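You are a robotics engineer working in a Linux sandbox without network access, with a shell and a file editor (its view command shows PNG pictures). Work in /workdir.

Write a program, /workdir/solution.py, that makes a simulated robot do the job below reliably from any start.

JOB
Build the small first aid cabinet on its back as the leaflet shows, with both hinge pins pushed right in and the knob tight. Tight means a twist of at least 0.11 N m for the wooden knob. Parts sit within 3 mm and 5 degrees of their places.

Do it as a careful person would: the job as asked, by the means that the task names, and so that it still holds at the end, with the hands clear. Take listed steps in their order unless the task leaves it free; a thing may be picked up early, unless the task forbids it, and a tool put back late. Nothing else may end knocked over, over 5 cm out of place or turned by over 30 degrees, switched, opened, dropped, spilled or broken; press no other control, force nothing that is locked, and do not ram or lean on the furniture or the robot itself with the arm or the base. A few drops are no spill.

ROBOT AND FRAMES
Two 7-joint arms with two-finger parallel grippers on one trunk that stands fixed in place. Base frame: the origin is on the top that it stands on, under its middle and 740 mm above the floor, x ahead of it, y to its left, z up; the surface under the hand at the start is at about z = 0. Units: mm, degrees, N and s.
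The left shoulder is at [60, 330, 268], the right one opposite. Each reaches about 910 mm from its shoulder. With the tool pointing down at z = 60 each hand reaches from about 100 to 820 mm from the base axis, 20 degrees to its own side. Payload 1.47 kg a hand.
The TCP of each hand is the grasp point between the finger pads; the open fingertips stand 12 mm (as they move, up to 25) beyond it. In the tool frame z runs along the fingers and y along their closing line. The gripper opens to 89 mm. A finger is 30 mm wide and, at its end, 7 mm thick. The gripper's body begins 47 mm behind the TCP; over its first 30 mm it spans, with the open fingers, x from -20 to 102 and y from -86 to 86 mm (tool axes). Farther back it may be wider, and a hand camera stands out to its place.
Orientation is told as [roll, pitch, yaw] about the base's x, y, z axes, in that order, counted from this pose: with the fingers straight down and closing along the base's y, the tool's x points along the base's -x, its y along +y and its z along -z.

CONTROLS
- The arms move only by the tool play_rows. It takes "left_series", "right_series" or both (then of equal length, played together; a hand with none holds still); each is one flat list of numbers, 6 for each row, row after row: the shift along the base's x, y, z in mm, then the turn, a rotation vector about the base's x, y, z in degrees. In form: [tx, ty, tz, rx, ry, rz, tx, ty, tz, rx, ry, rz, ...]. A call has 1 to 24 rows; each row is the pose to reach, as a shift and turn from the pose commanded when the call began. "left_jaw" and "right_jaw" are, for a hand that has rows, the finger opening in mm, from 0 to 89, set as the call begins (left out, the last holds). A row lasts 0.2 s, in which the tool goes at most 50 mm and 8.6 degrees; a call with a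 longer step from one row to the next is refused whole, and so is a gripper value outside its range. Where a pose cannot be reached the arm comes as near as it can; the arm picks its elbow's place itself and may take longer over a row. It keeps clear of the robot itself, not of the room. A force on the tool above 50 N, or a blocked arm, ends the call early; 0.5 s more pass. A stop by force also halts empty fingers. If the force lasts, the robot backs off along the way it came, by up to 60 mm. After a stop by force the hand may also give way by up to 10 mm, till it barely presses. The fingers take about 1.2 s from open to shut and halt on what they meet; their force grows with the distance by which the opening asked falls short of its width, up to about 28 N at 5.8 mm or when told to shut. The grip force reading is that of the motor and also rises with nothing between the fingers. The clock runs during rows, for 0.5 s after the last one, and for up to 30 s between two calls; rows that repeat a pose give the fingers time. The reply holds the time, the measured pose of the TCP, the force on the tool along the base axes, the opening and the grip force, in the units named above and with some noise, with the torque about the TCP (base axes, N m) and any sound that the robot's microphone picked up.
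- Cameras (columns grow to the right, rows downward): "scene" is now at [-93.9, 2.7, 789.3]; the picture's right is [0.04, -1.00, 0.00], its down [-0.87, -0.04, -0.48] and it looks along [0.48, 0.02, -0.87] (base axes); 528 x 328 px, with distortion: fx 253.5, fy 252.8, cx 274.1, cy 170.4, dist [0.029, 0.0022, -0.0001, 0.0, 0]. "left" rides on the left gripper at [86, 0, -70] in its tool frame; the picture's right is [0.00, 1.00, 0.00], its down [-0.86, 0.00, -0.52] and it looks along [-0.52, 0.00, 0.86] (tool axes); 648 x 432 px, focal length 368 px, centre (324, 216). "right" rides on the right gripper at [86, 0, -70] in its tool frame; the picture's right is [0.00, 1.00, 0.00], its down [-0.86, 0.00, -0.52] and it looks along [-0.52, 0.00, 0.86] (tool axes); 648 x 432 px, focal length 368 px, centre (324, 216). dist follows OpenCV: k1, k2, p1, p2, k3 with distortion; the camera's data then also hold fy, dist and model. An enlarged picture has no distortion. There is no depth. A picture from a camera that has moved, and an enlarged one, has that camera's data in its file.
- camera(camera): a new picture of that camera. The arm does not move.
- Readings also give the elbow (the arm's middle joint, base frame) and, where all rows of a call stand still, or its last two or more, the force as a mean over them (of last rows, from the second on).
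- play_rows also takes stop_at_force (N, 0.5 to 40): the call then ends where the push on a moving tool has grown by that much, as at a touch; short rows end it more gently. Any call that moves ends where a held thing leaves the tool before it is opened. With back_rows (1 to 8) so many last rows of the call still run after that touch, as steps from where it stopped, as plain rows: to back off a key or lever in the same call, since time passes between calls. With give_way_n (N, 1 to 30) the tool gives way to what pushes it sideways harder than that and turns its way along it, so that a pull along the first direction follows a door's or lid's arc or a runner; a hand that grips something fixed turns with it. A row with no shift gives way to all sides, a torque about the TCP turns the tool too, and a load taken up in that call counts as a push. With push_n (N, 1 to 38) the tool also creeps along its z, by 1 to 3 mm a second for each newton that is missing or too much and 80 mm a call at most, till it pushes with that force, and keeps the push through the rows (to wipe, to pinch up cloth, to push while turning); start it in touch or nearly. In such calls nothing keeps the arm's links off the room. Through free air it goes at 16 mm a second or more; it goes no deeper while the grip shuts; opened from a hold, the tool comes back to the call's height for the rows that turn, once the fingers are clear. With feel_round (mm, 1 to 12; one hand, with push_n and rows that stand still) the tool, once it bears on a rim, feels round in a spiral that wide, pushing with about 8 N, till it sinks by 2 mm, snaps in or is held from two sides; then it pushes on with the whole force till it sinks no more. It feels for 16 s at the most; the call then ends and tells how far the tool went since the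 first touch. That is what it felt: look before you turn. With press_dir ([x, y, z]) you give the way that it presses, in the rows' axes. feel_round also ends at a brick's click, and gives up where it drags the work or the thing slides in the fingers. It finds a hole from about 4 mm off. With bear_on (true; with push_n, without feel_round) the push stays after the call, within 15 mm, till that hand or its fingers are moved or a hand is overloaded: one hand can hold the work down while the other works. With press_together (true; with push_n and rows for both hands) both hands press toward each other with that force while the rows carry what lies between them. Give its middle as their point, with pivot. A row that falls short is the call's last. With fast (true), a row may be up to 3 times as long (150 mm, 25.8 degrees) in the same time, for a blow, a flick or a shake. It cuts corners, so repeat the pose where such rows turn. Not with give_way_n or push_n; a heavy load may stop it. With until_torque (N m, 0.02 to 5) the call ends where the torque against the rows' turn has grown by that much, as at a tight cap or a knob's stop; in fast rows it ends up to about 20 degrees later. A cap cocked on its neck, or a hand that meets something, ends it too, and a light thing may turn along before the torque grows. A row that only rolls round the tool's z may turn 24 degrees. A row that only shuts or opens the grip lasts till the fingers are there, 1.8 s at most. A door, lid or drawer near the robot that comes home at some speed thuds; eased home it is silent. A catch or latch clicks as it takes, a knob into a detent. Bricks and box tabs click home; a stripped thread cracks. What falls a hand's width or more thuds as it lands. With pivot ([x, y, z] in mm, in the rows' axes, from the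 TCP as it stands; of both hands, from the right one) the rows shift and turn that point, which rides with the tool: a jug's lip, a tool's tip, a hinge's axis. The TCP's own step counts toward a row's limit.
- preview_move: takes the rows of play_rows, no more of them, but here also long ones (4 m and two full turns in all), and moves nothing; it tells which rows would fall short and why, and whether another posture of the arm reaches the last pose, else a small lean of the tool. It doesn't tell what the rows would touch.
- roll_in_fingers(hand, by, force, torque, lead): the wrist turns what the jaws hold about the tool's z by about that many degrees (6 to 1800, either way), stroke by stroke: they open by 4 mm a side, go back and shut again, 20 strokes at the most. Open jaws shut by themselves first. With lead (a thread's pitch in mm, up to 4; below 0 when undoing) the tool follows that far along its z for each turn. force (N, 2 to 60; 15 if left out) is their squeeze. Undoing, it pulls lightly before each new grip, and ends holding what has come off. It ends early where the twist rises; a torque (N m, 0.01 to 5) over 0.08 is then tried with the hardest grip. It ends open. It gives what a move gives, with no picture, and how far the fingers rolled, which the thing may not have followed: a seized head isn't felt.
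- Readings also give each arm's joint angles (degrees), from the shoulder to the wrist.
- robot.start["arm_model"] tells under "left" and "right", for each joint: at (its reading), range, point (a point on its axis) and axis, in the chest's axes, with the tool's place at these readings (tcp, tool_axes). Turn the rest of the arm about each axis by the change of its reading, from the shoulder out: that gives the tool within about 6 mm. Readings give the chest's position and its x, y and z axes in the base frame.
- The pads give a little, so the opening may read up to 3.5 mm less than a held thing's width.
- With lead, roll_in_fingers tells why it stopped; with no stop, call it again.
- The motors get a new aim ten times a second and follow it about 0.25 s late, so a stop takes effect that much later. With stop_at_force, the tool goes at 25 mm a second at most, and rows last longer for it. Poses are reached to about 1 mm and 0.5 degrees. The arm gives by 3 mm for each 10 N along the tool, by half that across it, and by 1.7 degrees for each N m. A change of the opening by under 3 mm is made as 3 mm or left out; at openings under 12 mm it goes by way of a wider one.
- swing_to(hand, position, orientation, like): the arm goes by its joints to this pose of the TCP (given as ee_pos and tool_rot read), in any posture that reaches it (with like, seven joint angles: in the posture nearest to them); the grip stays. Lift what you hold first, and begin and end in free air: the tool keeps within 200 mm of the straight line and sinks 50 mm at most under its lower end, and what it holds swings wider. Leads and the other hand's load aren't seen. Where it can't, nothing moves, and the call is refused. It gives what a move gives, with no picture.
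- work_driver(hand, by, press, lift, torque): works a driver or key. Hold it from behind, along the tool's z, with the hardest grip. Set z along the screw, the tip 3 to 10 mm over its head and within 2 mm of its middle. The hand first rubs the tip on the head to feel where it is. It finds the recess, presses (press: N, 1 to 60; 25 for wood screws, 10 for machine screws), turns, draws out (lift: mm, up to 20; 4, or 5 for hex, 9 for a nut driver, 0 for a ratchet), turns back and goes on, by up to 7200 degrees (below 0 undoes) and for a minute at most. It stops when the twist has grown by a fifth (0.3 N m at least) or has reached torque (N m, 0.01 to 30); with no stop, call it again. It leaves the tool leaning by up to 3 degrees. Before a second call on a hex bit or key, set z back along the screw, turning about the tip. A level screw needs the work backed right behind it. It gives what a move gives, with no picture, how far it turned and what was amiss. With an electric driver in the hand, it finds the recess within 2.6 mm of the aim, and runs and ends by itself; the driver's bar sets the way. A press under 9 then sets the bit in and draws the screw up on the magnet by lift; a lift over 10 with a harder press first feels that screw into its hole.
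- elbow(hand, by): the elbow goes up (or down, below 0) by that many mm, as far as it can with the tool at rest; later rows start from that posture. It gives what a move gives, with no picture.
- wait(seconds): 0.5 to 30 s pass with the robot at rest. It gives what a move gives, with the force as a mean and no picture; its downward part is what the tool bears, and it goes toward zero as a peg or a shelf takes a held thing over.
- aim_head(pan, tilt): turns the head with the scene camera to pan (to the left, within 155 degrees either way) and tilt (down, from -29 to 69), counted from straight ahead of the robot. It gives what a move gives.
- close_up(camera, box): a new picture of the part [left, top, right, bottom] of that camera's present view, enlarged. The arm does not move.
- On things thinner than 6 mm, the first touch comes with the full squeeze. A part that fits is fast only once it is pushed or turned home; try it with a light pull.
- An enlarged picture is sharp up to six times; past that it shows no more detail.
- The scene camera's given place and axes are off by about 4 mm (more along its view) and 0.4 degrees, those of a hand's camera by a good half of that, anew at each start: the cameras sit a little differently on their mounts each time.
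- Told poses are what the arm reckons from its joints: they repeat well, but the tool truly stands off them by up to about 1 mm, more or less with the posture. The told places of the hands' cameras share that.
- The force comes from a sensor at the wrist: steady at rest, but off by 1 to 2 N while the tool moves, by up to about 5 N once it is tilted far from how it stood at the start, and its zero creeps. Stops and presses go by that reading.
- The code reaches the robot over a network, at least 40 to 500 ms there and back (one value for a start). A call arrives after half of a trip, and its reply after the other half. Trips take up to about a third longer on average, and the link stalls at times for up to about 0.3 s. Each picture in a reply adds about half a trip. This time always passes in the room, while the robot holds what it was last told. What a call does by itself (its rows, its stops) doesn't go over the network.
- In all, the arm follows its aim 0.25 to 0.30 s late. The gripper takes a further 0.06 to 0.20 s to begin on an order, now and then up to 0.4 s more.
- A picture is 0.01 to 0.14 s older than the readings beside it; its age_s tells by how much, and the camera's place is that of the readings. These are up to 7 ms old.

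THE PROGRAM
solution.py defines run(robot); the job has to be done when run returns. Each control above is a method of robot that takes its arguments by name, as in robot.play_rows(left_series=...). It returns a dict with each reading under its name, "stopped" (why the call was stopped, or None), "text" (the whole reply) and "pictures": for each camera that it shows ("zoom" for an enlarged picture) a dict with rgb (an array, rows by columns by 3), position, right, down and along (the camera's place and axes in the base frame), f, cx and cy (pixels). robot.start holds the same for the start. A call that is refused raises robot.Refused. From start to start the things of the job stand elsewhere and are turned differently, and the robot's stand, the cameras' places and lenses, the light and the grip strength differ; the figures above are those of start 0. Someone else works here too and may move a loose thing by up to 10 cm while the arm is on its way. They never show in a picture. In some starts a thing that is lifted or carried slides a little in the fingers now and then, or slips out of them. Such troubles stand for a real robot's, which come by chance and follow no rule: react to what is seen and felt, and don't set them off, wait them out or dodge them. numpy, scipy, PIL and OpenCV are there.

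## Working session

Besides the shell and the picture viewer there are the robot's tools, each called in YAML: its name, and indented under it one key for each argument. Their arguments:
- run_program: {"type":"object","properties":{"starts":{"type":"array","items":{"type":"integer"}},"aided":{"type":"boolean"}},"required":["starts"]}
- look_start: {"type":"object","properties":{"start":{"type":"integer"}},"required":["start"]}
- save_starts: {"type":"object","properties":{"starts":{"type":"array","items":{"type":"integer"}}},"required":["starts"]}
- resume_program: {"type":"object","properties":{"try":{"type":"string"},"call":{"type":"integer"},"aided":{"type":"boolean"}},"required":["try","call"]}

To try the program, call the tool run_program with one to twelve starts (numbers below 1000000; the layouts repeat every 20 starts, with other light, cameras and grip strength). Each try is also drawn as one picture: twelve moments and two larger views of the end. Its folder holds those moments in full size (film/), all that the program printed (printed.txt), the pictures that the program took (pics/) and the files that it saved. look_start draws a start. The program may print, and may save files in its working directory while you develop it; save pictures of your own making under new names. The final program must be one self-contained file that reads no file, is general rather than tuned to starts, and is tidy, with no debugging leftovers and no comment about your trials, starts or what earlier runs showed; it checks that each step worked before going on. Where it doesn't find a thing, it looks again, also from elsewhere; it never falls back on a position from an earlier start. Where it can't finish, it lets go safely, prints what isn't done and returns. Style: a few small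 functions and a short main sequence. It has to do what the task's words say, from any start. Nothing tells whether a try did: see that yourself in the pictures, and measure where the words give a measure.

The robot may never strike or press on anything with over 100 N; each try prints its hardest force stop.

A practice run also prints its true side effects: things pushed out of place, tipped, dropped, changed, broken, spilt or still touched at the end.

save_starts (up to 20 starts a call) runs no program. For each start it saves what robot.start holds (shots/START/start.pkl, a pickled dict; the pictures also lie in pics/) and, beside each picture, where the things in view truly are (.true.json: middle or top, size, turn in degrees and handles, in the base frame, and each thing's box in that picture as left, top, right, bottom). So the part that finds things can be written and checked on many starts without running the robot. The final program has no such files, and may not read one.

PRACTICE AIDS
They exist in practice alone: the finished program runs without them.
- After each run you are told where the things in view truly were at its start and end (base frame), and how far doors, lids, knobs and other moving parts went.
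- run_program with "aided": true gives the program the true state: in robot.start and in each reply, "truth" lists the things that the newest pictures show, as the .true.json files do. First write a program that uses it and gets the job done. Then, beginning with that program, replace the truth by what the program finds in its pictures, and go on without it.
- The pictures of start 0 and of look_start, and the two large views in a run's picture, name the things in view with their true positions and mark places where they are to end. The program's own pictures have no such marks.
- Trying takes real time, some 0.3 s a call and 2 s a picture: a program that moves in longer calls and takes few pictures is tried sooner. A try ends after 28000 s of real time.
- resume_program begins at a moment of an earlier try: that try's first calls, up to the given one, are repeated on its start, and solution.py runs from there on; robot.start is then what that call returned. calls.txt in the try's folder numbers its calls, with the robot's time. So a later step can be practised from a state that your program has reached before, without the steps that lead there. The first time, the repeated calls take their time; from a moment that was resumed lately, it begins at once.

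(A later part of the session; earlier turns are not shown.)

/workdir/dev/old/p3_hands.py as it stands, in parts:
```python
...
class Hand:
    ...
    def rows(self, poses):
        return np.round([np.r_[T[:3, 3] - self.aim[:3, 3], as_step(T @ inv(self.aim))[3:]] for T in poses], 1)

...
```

View /workdir/pics/a.png

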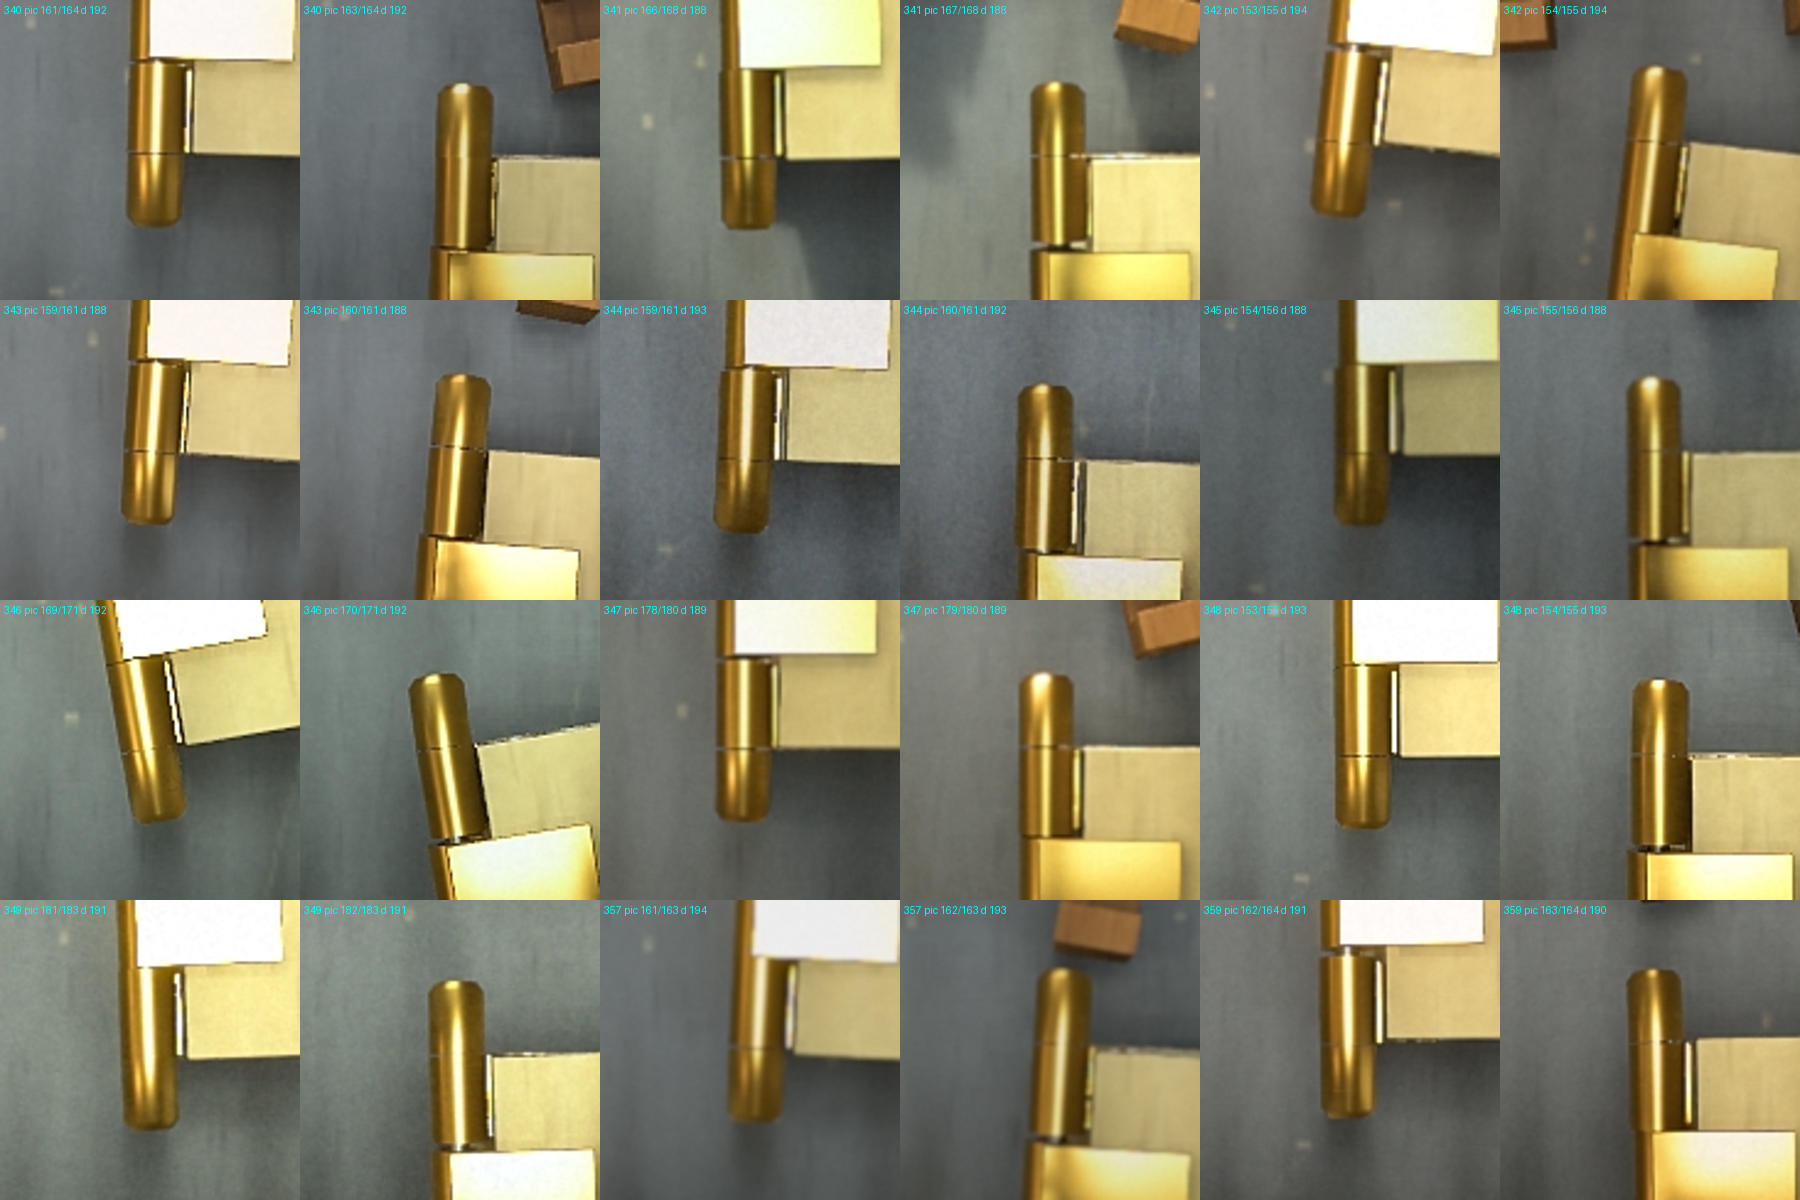

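```bash
cd /workdir; ls runs | tail -3; ls runs/094* | head -30; cat dev/pins.py; cat dev/u.py; cat dev/tl.py
```

```text
094_start349
094_start357
094_start359
runs/094_start340:
calls.txt
film
film.png
pics
printed.txt
solution.py

runs/094_start341:
calls.txt
film
film.png
pics
printed.txt
solution.py

runs/094_start342:
calls.txt
film
film.png
pics
printed.txt
solution.py

runs/094_start343:
calls.txt
film
film.png
pics
printed.txt
# pins.py RUN start:x,y,yaw ... : the last close view of each pin in an unaided run
from off import *
run=int(sys.argv[1]); ims=[]
for a in sys.argv[2:]:
    s,c=a.split(':'); x,y,yaw=map(float,c.split(',')); C=pose(x,y,12,yaw)
    d=f'/workdir/runs/{run:03d}_start{s}'
    fs=sorted(glob.glob(d+'/pics/*.png'),key=lambda f:int(os.path.basename(f).split('_')[0]))
    for place in (pose(140,-97,72),pose(-140,-97,72,180)):
        for i in range(len(fs)-1,0,-1):
            j=json.load(open(fs[i][:-4]+'.json')); j['rgb']=np.zeros((432,648,3)); p=Picture(j,camera_pose(j))
            pt=(C@place)[:3,3]; uv=p.project(pt); dist=np.linalg.norm(pt-p.camera[:3,3])
            if dist<235 and 40<uv[0]<608 and 30<uv[1]<300: break
        r=int(32*p.f/dist); u,v=int(uv[0]),int(uv[1])
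        im=Image.open(fs[i]).convert('RGB').crop((u-r,v-r,u+r,v+r)).resize((300,300),Image.BICUBIC)
        ImageDraw.Draw(im).text((4,4),f'{s} pic {i}/{len(fs)} d {dist:.0f}',fill='cyan'); ims.append(im)
mont(ims,int(os.environ.get('C',5)))
import sys,glob,os,json
from PIL import Image,ImageDraw
run,s=sys.argv[1:3]; d=f'/workdir/runs/{int(run):03d}_start{s}'
fs=sorted(glob.glob(d+'/pics/*.png'),key=lambda f:int(os.path.basename(f).split('_')[0]))
calls=[l.split() for l in open(d+'/calls.txt') if l.split()[3]=='camera']
print(len(fs),len(calls))
idx=eval('['+sys.argv[3]+']'); k=float(os.environ.get('K',0.66)); C=int(os.environ.get('C',3))
ims=[]
for i in idx:
    f=fs[i]; im=Image.open(f).convert('RGB').resize((int(648*k),int(432*k)))
    j=json.load(open(f[:-4]+'.json'))
    ImageDraw.Draw(im).text((5,5),f"{i} {os.path.basename(f)} call {calls[i-len(fs) if i>=0 else i][:2]} {[round(x) for x in j['position']]}",fill='yellow'); ims.append(im)
W,H=ims[0].size; M=Image.new('RGB',(W*C,H*((len(ims)+C-1)//C)))
for n,im in enumerate(ims): M.paste(im,(n%C*W,n//C*H))
M.save('/workdir/pics/a.png')
# tl.py RUN start... : searches for strayed parts and the gaps between pictures in an unaided run
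import sys,glob,os,json,numpy as np
run=int(sys.argv[1])
for s in sys.argv[2:]:
    d=f'/workdir/runs/{run:03d}_start{s}'
    fs=sorted(glob.glob(d+'/pics/*.png'),key=lambda f:int(os.path.basename(f).split('_')[0]))
    calls=[l.split() for l in open(d+'/calls.txt')]
    cam=[c for c in calls if c[3]=='camera']; off=len(fs)-len(cam); out=[]
    for i,f in enumerate(fs):
        j=json.load(open(f[:-4]+'.json'))
        if 'scene' in f or i<20: continue
        a=np.array(j['along']); tilt=np.degrees(np.arccos(-a[2])); p=np.array(j['position'])
        if abs(tilt-25)<1.5 and p[2]>280: out.append(f'{i}@{cam[i-off][1]}')
    print(s,'hunts',out,'rolls',sum(c[3]=='roll_in_fingers' for c in calls),'swings',sum(c[3]=='swing_to' for c in calls))
```

```bash
cd /workdir; wc -c runs/094_start*/printed.txt; cat > dev/mu.py <<'E'
# mu.py RUN start:i,j,k ... : rows of pictures from several tries
import sys,glob,os,json
from PIL import Image,ImageDraw
run=int(sys.argv[1]); k=float(os.environ.get('K',0.4)); rows=[]
for a in sys.argv[2:]:
    s,c=a.split(':'); d=f'/workdir/runs/{run:03d}_start{s}'
    fs=sorted(glob.glob(d+'/pics/*.png'),key=lambda f:int(os.path.basename(f).split('_')[0])); r=[]
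    for i in eval('['+c+']'):
        im=Image.open(fs[i]).convert('RGB').resize((int(648*k),int(432*k)))
        ImageDraw.Draw(im).text((4,4),f'{s} {i} {os.path.basename(fs[i])}',fill='yellow'); r.append(im)
    rows.append(r)
W,H=rows[0][0].size; M=Image.new('RGB',(W*max(map(len,rows)),H*len(rows)))
for y,r in enumerate(rows):
    for x,im in enumerate(r): M.paste(im,(x*W,y*H))
M.save('/workdir/pics/a.png')
E
cd dev; K=0.36 python3 mu.py 94 "340:*range(108,116)" "341:*range(112,120)" "343:*range(111,119)" "345:*range(107,115)" "346:*range(98,106)" "347:*range(117,125)" "357:*range(109,117)" "359:*range(113,121)"
```

```text
0 runs/094_start340/printed.txt
0 runs/094_start341/printed.txt
0 runs/094_start342/printed.txt
0 runs/094_start343/printed.txt
0 runs/094_start344/printed.txt
0 runs/094_start345/printed.txt
0 runs/094_start346/printed.txt
0 runs/094_start347/printed.txt
0 runs/094_start348/printed.txt
0 runs/094_start349/printed.txt
0 runs/094_start357/printed.txt
0 runs/094_start359/printed.txt
0 total
```

View /workdir/pics/a.png

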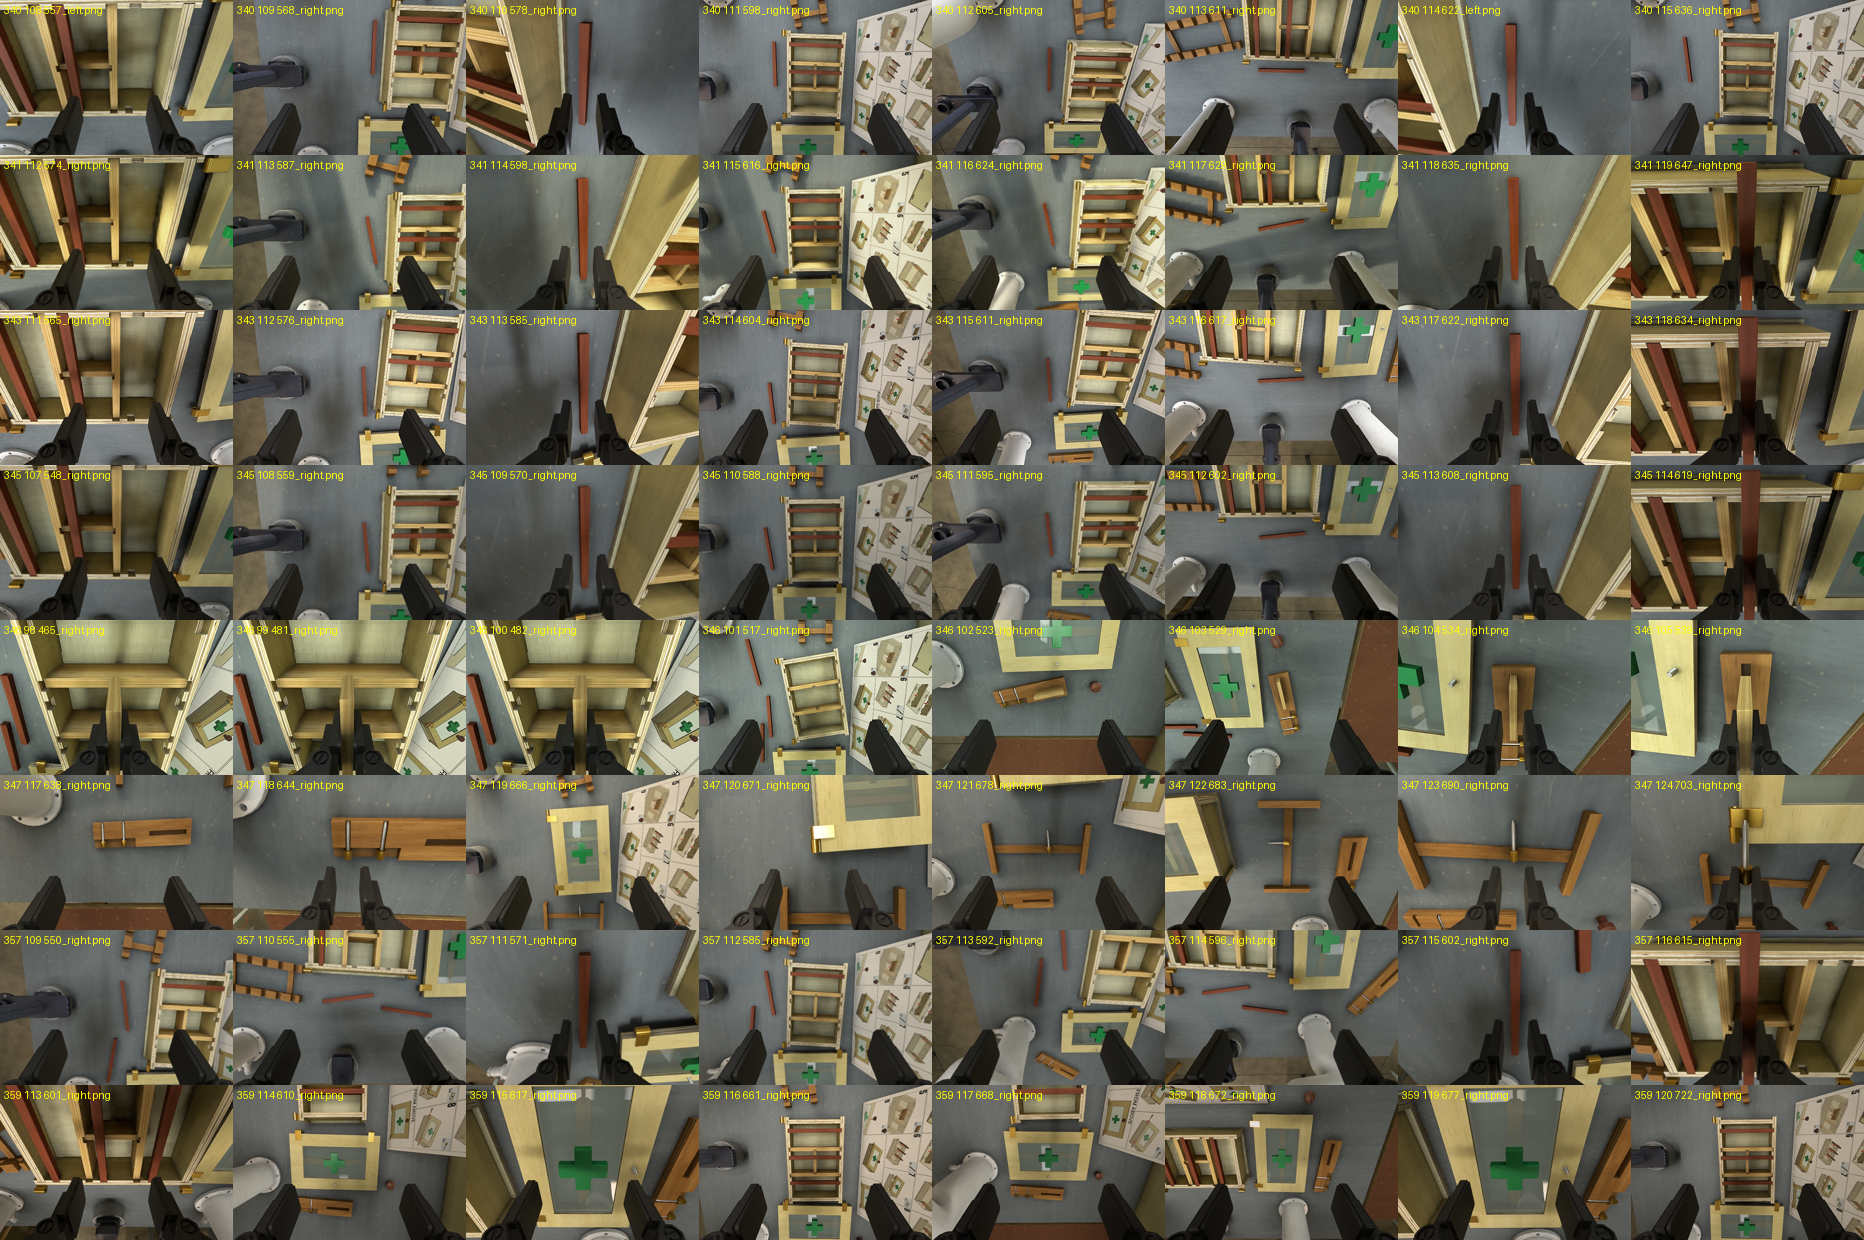

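```bash
cd /workdir/dev; K=0.36 python3 mu.py 94 "341:*range(152,160)" "341:*range(160,168)" "349:*range(102,110)" "349:*range(129,137)" "347:*range(109,117)" "347:*range(125,133)" "347:*range(133,141)" "347:*range(141,149)"
```

```text
(no output)
```

View /workdir/pics/a.png

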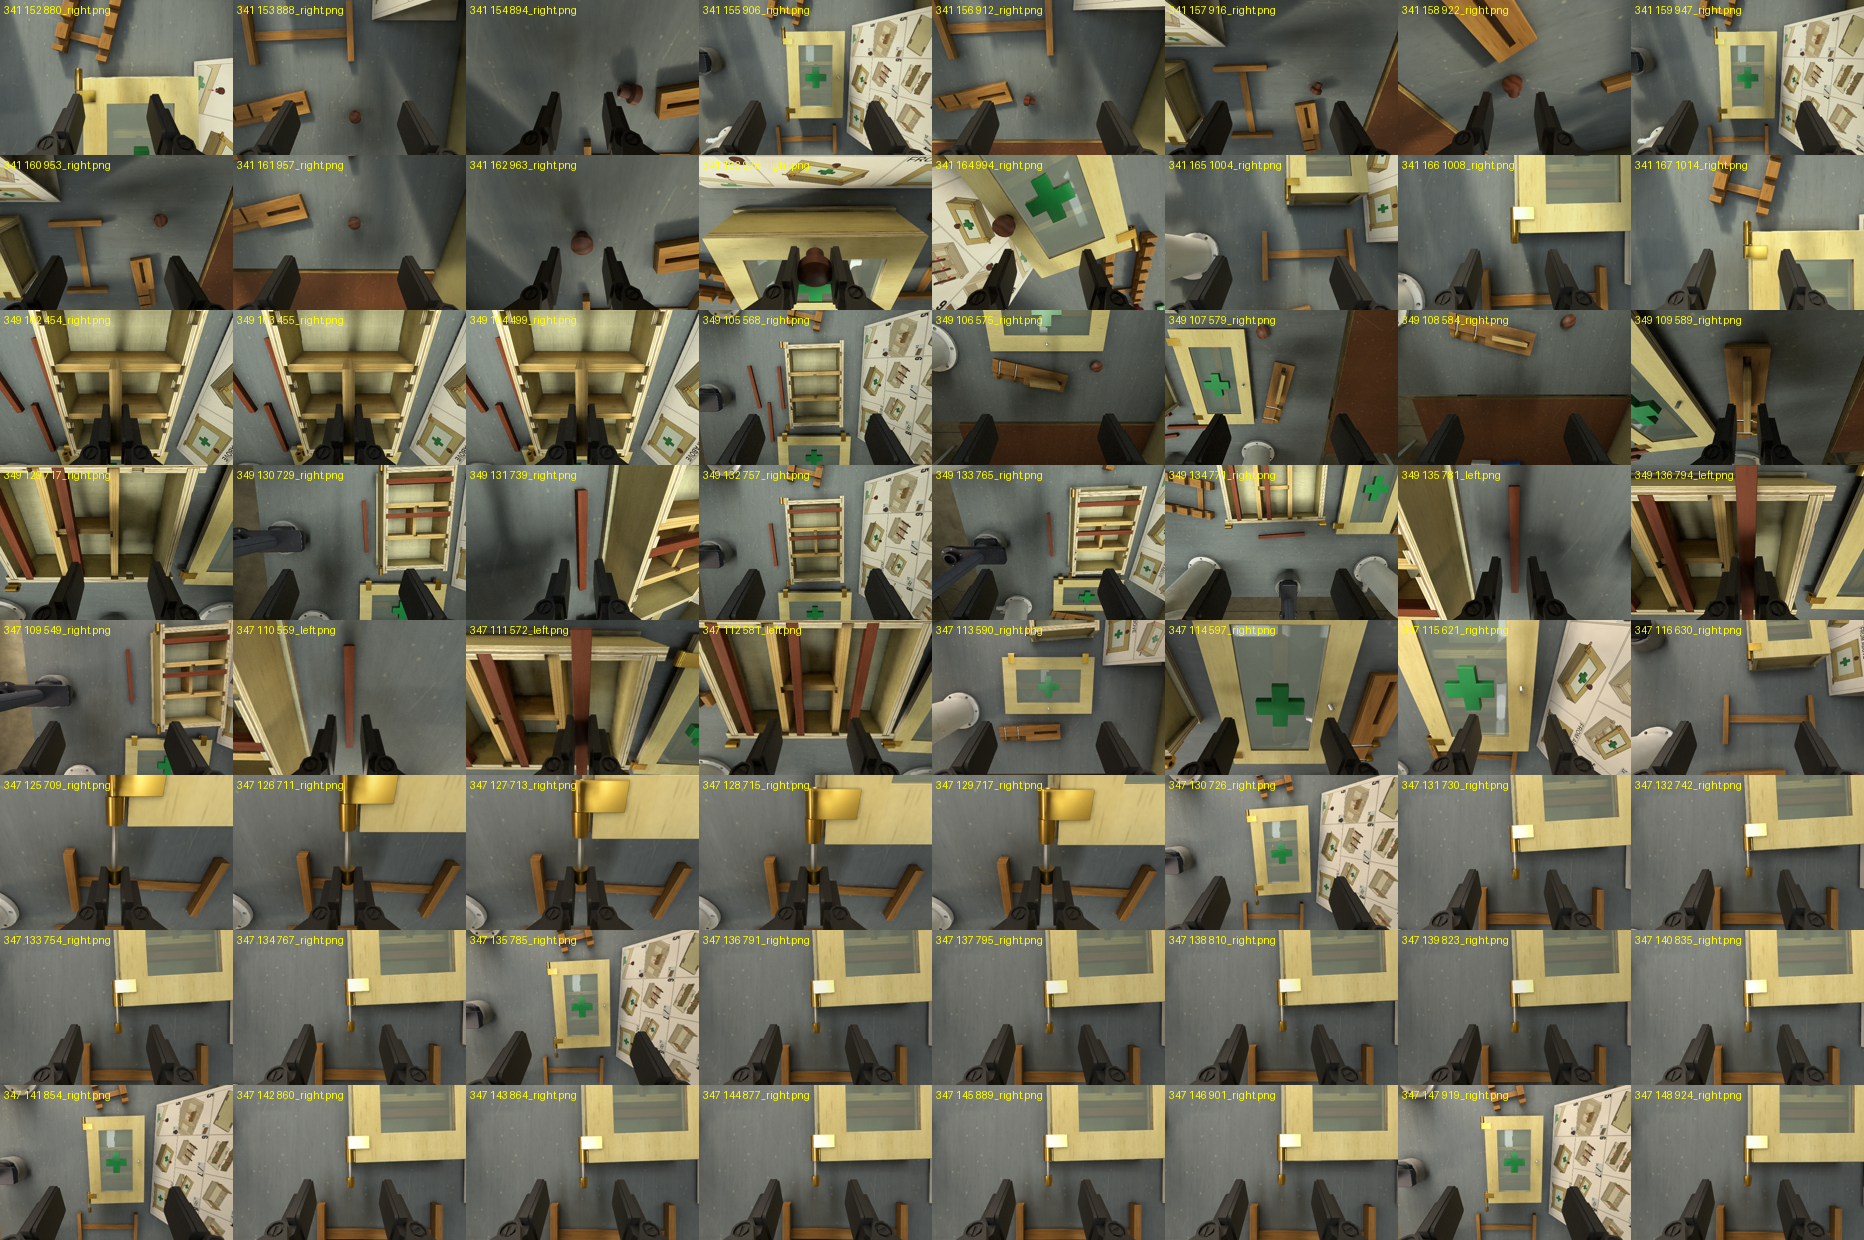

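```bash
cd /workdir/dev; grep -n "^def \|^class \|^STEPS" /workdir/solution.py | sed -n 1,200p | awk -F'[:(]' '{printf "%s:%s; ", $1,$2}'; echo; wc -l /workdir/solution.py; awk '/^def (thread_pin|fit_pin|push_pin|pin_gap|press_pin|drive_pin|insert_pin)/,/^$/' /workdir/solution.py | head -5
```

```text
17:class Trouble; 21:class Blocked; 27:def pose; 34:def nudge; 41:def as_step; 45:def inv; 49:def apply; 53:def yaw_of; 57:def wrap; 61:def level; 65:def distance; 70:def unit; 81:def edge; 89:def outline; 96:def rectangle; 100:def block; 104:class Shape; 115:def board; 124:def turned; 148:def bar; 160:def carried; 196:def joined; 207:class Picture; 235:def camera_pose; 241:def edges_in_view; 246:def likeness; 259:def match_edges; 288:def edge_slopes; 296:def edge_weights; 300:def fit; 319:def search; 351:def fit_mount; 370:class Leaflet; 405:def finger_reach; 410:def hull; 419:class Hand; 585:class Part; 605:def lookouts; 616:def in_view; 620:def sightings; 627:def mistaken; 632:def find; 644:def glimpses; 655:def settled; 661:def toppled; 665:def pinpoint; 682:def either_way_up; 689:def hunt; 703:class Cabinet; 749:def calibrate; 772:def hand_points; 781:def grasp_at; 787:def way; 801:def straddle; 816:def take; 827:def slide_of_board; 838:def carry; 857:def feasible; 864:def manners; 880:def fetch; 894:def rake; 911:def put_back; 925:def line_up; 935:def sight_board; 946:def touch_down; 954:def probe; 968:def insert; 986:def check; 1002:def fit_board; 1010:def fit_door; 1034:def brass_at; 1040:def feed; 1054:def start_pin; 1071:def gap_in_brass; 1079:def pin_gap; 1090:def seat_pin; 1108:def fit_pin; 1119:def stand_up; 1135:def fit_knob; 1161:def measure_door; 1172:def straighten_door; 1202:STEPS = [; 1214:def persist; 1227:def look_for; 1245:def add; 1255:def true_up; 1263:def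 run; 
1281 /workdir/solution.py
def pin_gap(hand, cabinet, place):
    """How far a pin's head stands off its knuckle, seen from straight above; None if no pin is in."""
    hand.grip(60)
    hand.travel(hand.viewpoint((cabinet.pose @ place)[:3, 3], 190, 90, tilt=0))
    pic, screens = hand.look(), cabinet.screens()
```

```bash
cd /workdir/dev; K=0.36 python3 mu.py 94 "347:*range(148,156)" "347:*range(156,164)" "347:*range(164,172)" "347:*range(172,180)"; sed -n '726,760p' /workdir/runs/094_start347/calls.txt | cut -c1-150
```

```text
726 1239.1 s camera
727 1243.8 s play_rows
728 1244.8 s elbow
729 1247.2 s play_rows
730 1248.5 s elbow
731 1249.8 s play_rows
732 1249.9 s camera
733 1250.9 s play_rows
734 1251.8 s play_rows
735 1253.4 s play_rows
736 1253.5 s camera
737 1255.5 s play_rows
738 1256.4 s play_rows
739 1258.1 s play_rows
740 1259.2 s elbow
741 1260.6 s play_rows
742 1263.1 s play_rows
743 1265.2 s play_rows
744 1266.3 s play_rows
745 1268.1 s play_rows
746 1269.1 s elbow
747 1270.4 s play_rows
748 1272.0 s play_rows
749 1273.3 s play_rows
750 1273.4 s camera
751 1275.5 s play_rows
752 1276.3 s play_rows
753 1278.0 s play_rows
754 1279.5 s play_rows
755 1281.9 s play_rows
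756 1283.9 s play_rows
757 1285.0 s play_rows
758 1286.7 s play_rows
759 1287.6 s elbow
760 1289.0 s play_rows
```

View /workdir/pics/a.png

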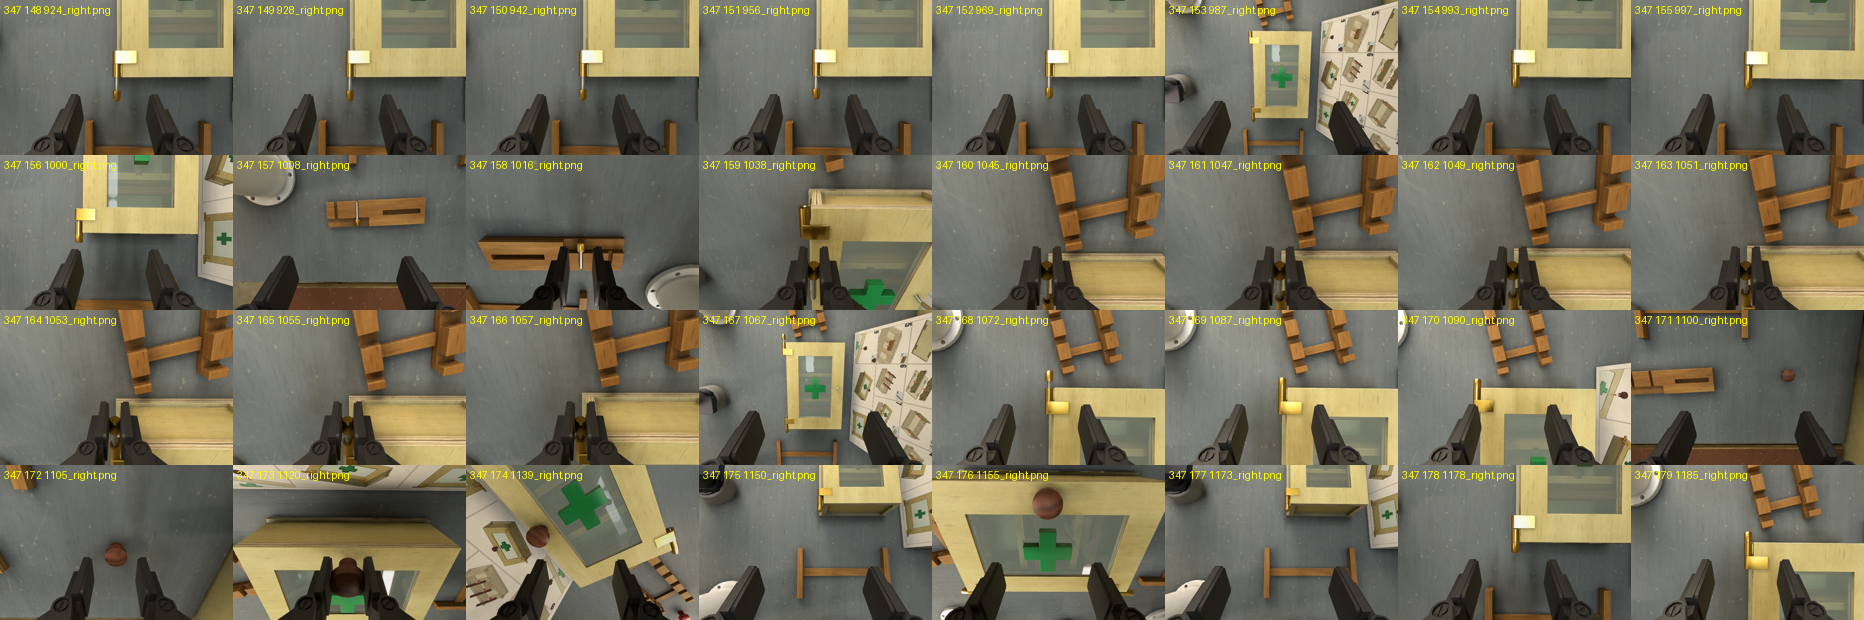

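```bash
sed -n 1030,1281p /workdir/solution.py
```

```text
    hand.let_go()
    return hand, place


def brass_at(pic, T, x, y):
    """How much like brass a picture looks at points in the plane of a pose."""
    colours = pic.colours(pic.project(apply(T, np.dstack(np.broadcast_arrays(x, y, 0)))))
    return colours @ BRASS / (colours.mean(-1) + 40)


def feed(hand, cabinet, place):
    """Pushes the held pin in short strokes as long as it gets on, watching the cabinet;
    tells whether it is well into the first knuckle, where it holds by itself."""
    before, out = np.inf, hand.offset(cabinet.pose @ place)[0]
    while 7 < out < before - 1.5:
        hand.push(-5 * (cabinet.pose @ place)[:3, 0], 3.5, stride=1.8)
        pic = hand.look()
        cabinet.refit(hand, pic, (5, 0.02, 0.2, 0.02, 0.02, 0.01))
        before, out = out, hand.offset(cabinet.pose @ place)[0]
        if out < 21 and brass_at(pic, hand.now() @ hand.held, np.arange(-35, -out, 0.5), 0).max() < 0.15:
            return False  # its steel still shows, so it has gone past
    return out < 25


def start_pin(hand, cabinet, place):
    """Aims the held pin by the knuckle's own rim, feeds it in, and lets it go there."""
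    for y, z in (0, -0.5), (0, 1.5), (0, -2.5), (1.5, 0), (-1.5, 0), (0, 3):
        pic = line_up(hand, cabinet, cabinet.pose @ pose(0, 12, 42) @ place @ pose(-27) @ inv(hand.held) @ pose(30))
        cabinet.pose, _ = fit(KNUCKLES, cabinet.pose, [pic], (0.02, 2, 0.02, 0.02, 0.02, 0.02), reach=3)
        T = cabinet.pose @ place
        hand.shift_load(cabinet.pose @ pose(0, 20, 34) @ place @ pose(31), stride=8)
        hand.push((0, 0, -25), 6)  # the door lifts the tip of a pin that has come to droop
        hand.shift_load(T @ pose(48, 0, 34), stride=8)
        hand.peck(T @ pose(45, y, z) @ inv(hand.held), -2 * T[:3, 0], 5)
        if feed(hand, cabinet, place):
            return hand.let_go()
        hand.push((48 - hand.offset(cabinet.pose @ place)[0]) * T[:3, 0], 15)
        hand.push((0, 0, 34), 15)
    raise Trouble("the pin does not go in")


def gap_in_brass(pic, T):
    """The length of the first break in the brass along a hinge, going outward from its knuckle."""
    y, x = np.mgrid[-5:5:0.5, -8:45:0.1]
    brass = np.percentile(brass_at(pic, T, x, y), 75, axis=0)
    end, again, *_ = *x[0, np.flatnonzero(np.diff(brass > brass[:40].mean() - 0.18))], 45, 45
    return 0 if end > 7.5 else again - end


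def pin_gap(hand, cabinet, place):
    """How far a pin's head stands off its knuckle, seen from straight above; None if no pin is in."""
    hand.grip(60)
    hand.travel(hand.viewpoint((cabinet.pose @ place)[:3, 3], 190, 90, tilt=0))
    pic, screens = hand.look(), cabinet.screens()
    cabinet.refit(hand, pic)
    gap = gap_in_brass(pic, cabinet.pose @ place)
    _, like = fit(PIN, cabinet.pose @ place @ pose(gap), [pic], (1.5, 1.5, 1, 0.05, 0.3, 0.5), screens, reach=3)
    return gap if gap < 35 and like > 0.4 else None


def seat_pin(hand, cabinet, place):
    """Pushes a pin with the shut fingertips till no gap is left; a little farther, since the cabinet may give."""
    touch = min((pose(30, 0, 20, turn) for turn in (0, 180)), key=lambda U: abs(hand.twist(cabinet.pose @ place @ U)))
    for slack in (0.5, 1, 1.5, 2):
        gap = pin_gap(hand, cabinet, place)
        if gap is None:
            break
        if gap < slack:
            return
        T = cabinet.pose @ place
        hand.grip(0)
        hand.travel(T @ pose(gap + 5, 0, 40) @ touch)
        if not hand.push((0, 0, -40), 5):
            hand.push(-(gap + 8) * T[:3, 0], 5, stride=1.8)
            hand.push(5 * T[:3, 0], 15)
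    raise Trouble("the pin does not go right in")


def fit_pin(hands, cabinet, part, place, T):
    """Starts a pin, unless it is in the knuckles already, and pushes it home."""
    hand = hands[0]
    if np.hypot(*apply(inv(cabinet.pose @ place), T[:3, 3])[1:]) > 5:
        hand, _ = fetch(hands, cabinet, part, T, place, pose(-10))
        start_pin(hand, cabinet, place)
        cabinet.locate(hand)
    seat_pin(hand, cabinet, place)
    return hand, place


def stand_up(hand, cabinet, part, T):
    """Takes a fallen knob by its cap to where it first stood. Leaning far over, the hand sets it on its foot there;
    or, if it had to take it at too wide an angle for that, on its side."""
    holds, spins = [(62, 9, 0), (100, 9, 90), (158, 14, 96)], sorted(range(-180, 180, 10), key=abs)
    for (angle, depth, tilt), swing, spin in itertools.product(holds, (0, 50, -50), spins):
        lie, grasp = T @ pose(yaw=spin), pose(z=-depth, pitch=-angle) @ pose(z=19, yaw=180)
        rest = pose(*part.first[:2, 3], 21, hand.outward(part.first) + swing, tilt) @ pose(z=9)
        hand.way = [pose(z=140 - U[2, 3]) @ U for U in (lie, rest)] + [pose(z=12) @ rest]
        if (apply(lie @ grasp, hand_points())[:, 2].min() > 3
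                and feasible(hand, cabinet, part, [U @ grasp for U in [lie, *hand.way, rest]])):
            take(hand, cabinet, part, lie, grasp)
            carry(hand, hand.way)
            hand.push((0, 0, -24), 2, stride=1.8)
            return hand.let_go()


def fit_knob(hands, cabinet, part, place, T):
    """Sets the knob on the door's stud, unless it is there already, and turns it till it is tight."""
    hand, part.first = hands[0], T if part.first is None else part.first
    if toppled(T):
        stand_up(hand, cabinet, part, T)
        raise Trouble("the knob has fallen over")
    if distance(T, (cabinet.pose @ place)[:3, 3]) > 5:
        hand, place = fetch(hands, cabinet, part, T, place)
        insert(hand, cabinet, pose(z=6) @ place)
        T = hand.now() @ hand.held
        if hand.held[2, 2] < 0.995:  # a leaning hand cannot turn it
            hand.let_go()
    if not hand.part:
        take(hand, cabinet, part, pose(*T[:3, 3]), grasp_at(part, 180))
    hand.part, start = None, hand.now()
    for _ in range(5):
        hand.reading = hand.robot.roll_in_fingers(hand=hand.name, by=1800, force=15, torque=0.16, lead=1.0)
        if hand.reading["stopped"]:
            break
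        hand.move(pose(z=(hand.now() - start)[2, 3]) @ start)
    if "twist" not in str(hand.reading["stopped"]) or hand.offset(cabinet.pose @ place)[2] > 4:
        raise Trouble("the knob does not come tight")
    hand.let_go()
    return hand, place


def measure_door(hand, cabinet):
    """The door's pose; the cabinet's is taken from a corner of the back panel in the same picture."""
    for pic in lookouts(hand, apply(cabinet.pose, (220, -110, 0)), 365, tilt=-8):
        panel, panel_like = fit(PANEL_CORNER, cabinet.pose, [pic], LOOSE, reach=5)
        door, door_like = fit(DOOR, panel @ DOOR_PLACE, [pic], LOOSE, reach=5)
        if min(panel_like, door_like) > 0.35:
            cabinet.pose = pose(*panel[:2, 3], cabinet.pose[2, 3], yaw_of(panel))
            return pose(*door[:2, 3], (cabinet.pose @ DOOR_PLACE)[2, 3], yaw_of(door))
    raise Trouble("the door is not to be seen")


def straighten_door(hand, cabinet, slack):
    """The door has play, before and after it is pinned; if it is off its place, this slides it back by the cross."""
    door = measure_door(hand, cabinet)
    place, halfway = cabinet.pose @ DOOR_PLACE, pose(y=35)
    if distance(door @ halfway, (place @ halfway)[:3, 3]) > slack:
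        straddle(hand, cabinet, DOOR_PART, door, grasp_at(DOOR_PART, -90))
        hand.grip(0)
        hand.play([place @ inv(door) @ hand.now()] * 3, stop_at_force=8)
        hand.let_go()
        raise Trouble("the door sits askew")


# ---------------------------------------------------------------- the job

STAND, DOOR_PLACE = (330, 290), pose(z=78)
PLAIN_PART = Part("plain side", PLAIN_SIDE, (*STAND, 79), 0.88, 12, (0, -20), 11, [(0, -83, 104, 90)])
HINGE_PART = Part("hinge side", HINGE_SIDE, (*STAND, 79), 0.88, 12, (0, -20), 11,
                  [(-190, -83, 104, 90), (0, -83, 104, 90)])
END_PART = Part("end board", END_BOARD, (*STAND, 79), 0.8, 12, (0, -18), 66, [(-165, 0, 144, 90)], (0, 180))
SHELF_PART = Part("shelf", SHELF, (*STAND, 71), 0.8, 12, (0, -16), 66,
                  [(-175, 0, 86, 90), (-175, 0, 136, 90), (-126, 0, 136, 90)])
DIVIDER_PART = Part("divider", DIVIDER, (320, -470, 55), 0.68, 9, (0, -10), 58,
                    [(175, 72, 88, 90), (175, 72, 128, 90), (0, 72, 128, 90)], (0, 180))
RAIL_PART = Part("rail", RAIL, (190, -20, 12), 0.8, 12, (0, 14.5), 12, [(0, -125, 92, 0), (0, 0, 92, 0)], (0, 180))
DOOR_PART = Part("door", DOOR, (360, -280, 30), 0.75, 66, (0, 19), 12, [(0, 18, 104, 90)])
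PIN_PART = Part("hinge pin", PIN, (240, -450, 13), 0.68, 12, (18, 20), 39,
                [(240, 0, 30, 0), (240, 0, 106, 0), (110, -70, 106, 0)])
KNOB_PART = Part("knob", KNOB, (480, -420, 30), 0.78, 30, (0, -1), 6, [(270, 70, 42, 0), (270, 70, 136, 0)], (0, 180))

# In the leaflet's order: the hand that looks for the part, how it goes in, the part, and its place.
STEPS = [("left", fit_board, PLAIN_PART, pose(0, SIDE_Y, 66, 180)),
         ("left", fit_board, HINGE_PART, pose(0, -SIDE_Y, 66)),
         *(("left", fit_board, END_PART, pose(x, 0, 66, 90)) for x in END_X[::-1]),
         *(("left", fit_board, SHELF_PART, pose(x, 0, 58, 90 * np.sign(x))) for x in SHELF_X),
         ("right", fit_board, DIVIDER_PART, pose(0, 0, 50)),
         *(("right", fit_board, RAIL_PART, pose(x, 0, 66, 90)) for x in RAIL_X),
         ("right", fit_door, DOOR_PART, DOOR_PLACE),
         ("right", fit_pin, PIN_PART, pose(140, -97, 72)),
         ("right", fit_pin, PIN_PART, pose(-140, -97, 72, 180)),
         ("right", fit_knob, KNOB_PART, pose(0, 70.5, 108, 90))]


def persist(hands, action, attempts=10):
    """Tries an action again, with empty hands, as long as it meets trouble."""
    for attempt in range(attempts):
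        try:
            for hand in hands:
                put_back(hand)
                hand.park()
            return action(attempt)
        except (Trouble, hands[0].robot.Refused) as trouble:
            last = trouble
    raise Trouble(last)


def look_for(hand, cabinet, part, place, count, attempt):
    """Looks for a part where it was last held, where it waits, and round the cabinet; now and then in another order."""
    if part.shape is PIN and attempt and pin_gap(hand, cabinet, place) is not None:
        return cabinet.pose @ place
    searches = [(find, count), (hunt, part.area), (hunt, cabinet.pose[:3, 3])]
    if part.shape is KNOB and attempt:  # it may have fallen over by now, which a single picture does not tell
        del searches[0]
    if part.last is not None:
        searches.insert(0, (hunt, part.last[:3, 3]))
    if attempt % 3 == 2:
        searches.append(searches.pop(0))
    for look, clue in searches:
        T = look(hand, cabinet, part, clue, attempt // 2)
        if T is not None:
            return T
    raise Trouble(f"no {part.name} is to be seen")


def add(hands, cabinet, step, count, attempt):
    _, put_in, part, place = step
    if attempt:
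        with suppress(Trouble):  # a door that has slipped may hide it
            cabinet.locate(hands[0])
    hand, place = put_in(hands, cabinet, part, place, look_for(hands[0], cabinet, part, place, count, attempt))
    check(hand, cabinet, part, place)
    part.last = None


def true_up(hand, cabinet, attempt):
    """Sees to it that the door sits straight and that the pins so far fitted are still right in."""
    straighten_door(hand, cabinet, 1.6 + 0.15 * attempt)
    for shape, place in cabinet.parts:
        if shape is PIN:
            seat_pin(hand, cabinet, place)


def run(robot):
    leaflet, cabinet, to_do = Leaflet(), Cabinet(), list(STEPS)
    left, right = Hand(robot, "left", leaflet), Hand(robot, "right", leaflet)
    pairs = {"left": (left, right), "right": (right, left)}
    try:
        persist((right, left), lambda attempt: leaflet.locate(robot, pan=(0, 12, -12)[attempt % 3]))
        for hands in ((right, left), (left, right)):
            persist(hands, lambda attempt: calibrate(hands[0], cabinet))
        while to_do:
            hands, count = pairs[to_do[0][0]], sum(step[2] is to_do[0][2] for step in to_do)
            persist(hands, lambda attempt: add(hands, cabinet, to_do[0], count, attempt))
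            if to_do.pop(0)[1] in (fit_door, fit_knob):
                persist(hands, lambda attempt: true_up(right, cabinet, attempt))
    except Trouble as trouble:
        print(f"Stopped: {trouble}. Not done: {', '.join(step[2].name for step in to_do) or 'the last check'}.")
    try:
        persist((right, left), lambda attempt: right.park())
    except Trouble as trouble:
        print(f"The hands are not put aside: {trouble}.")
```

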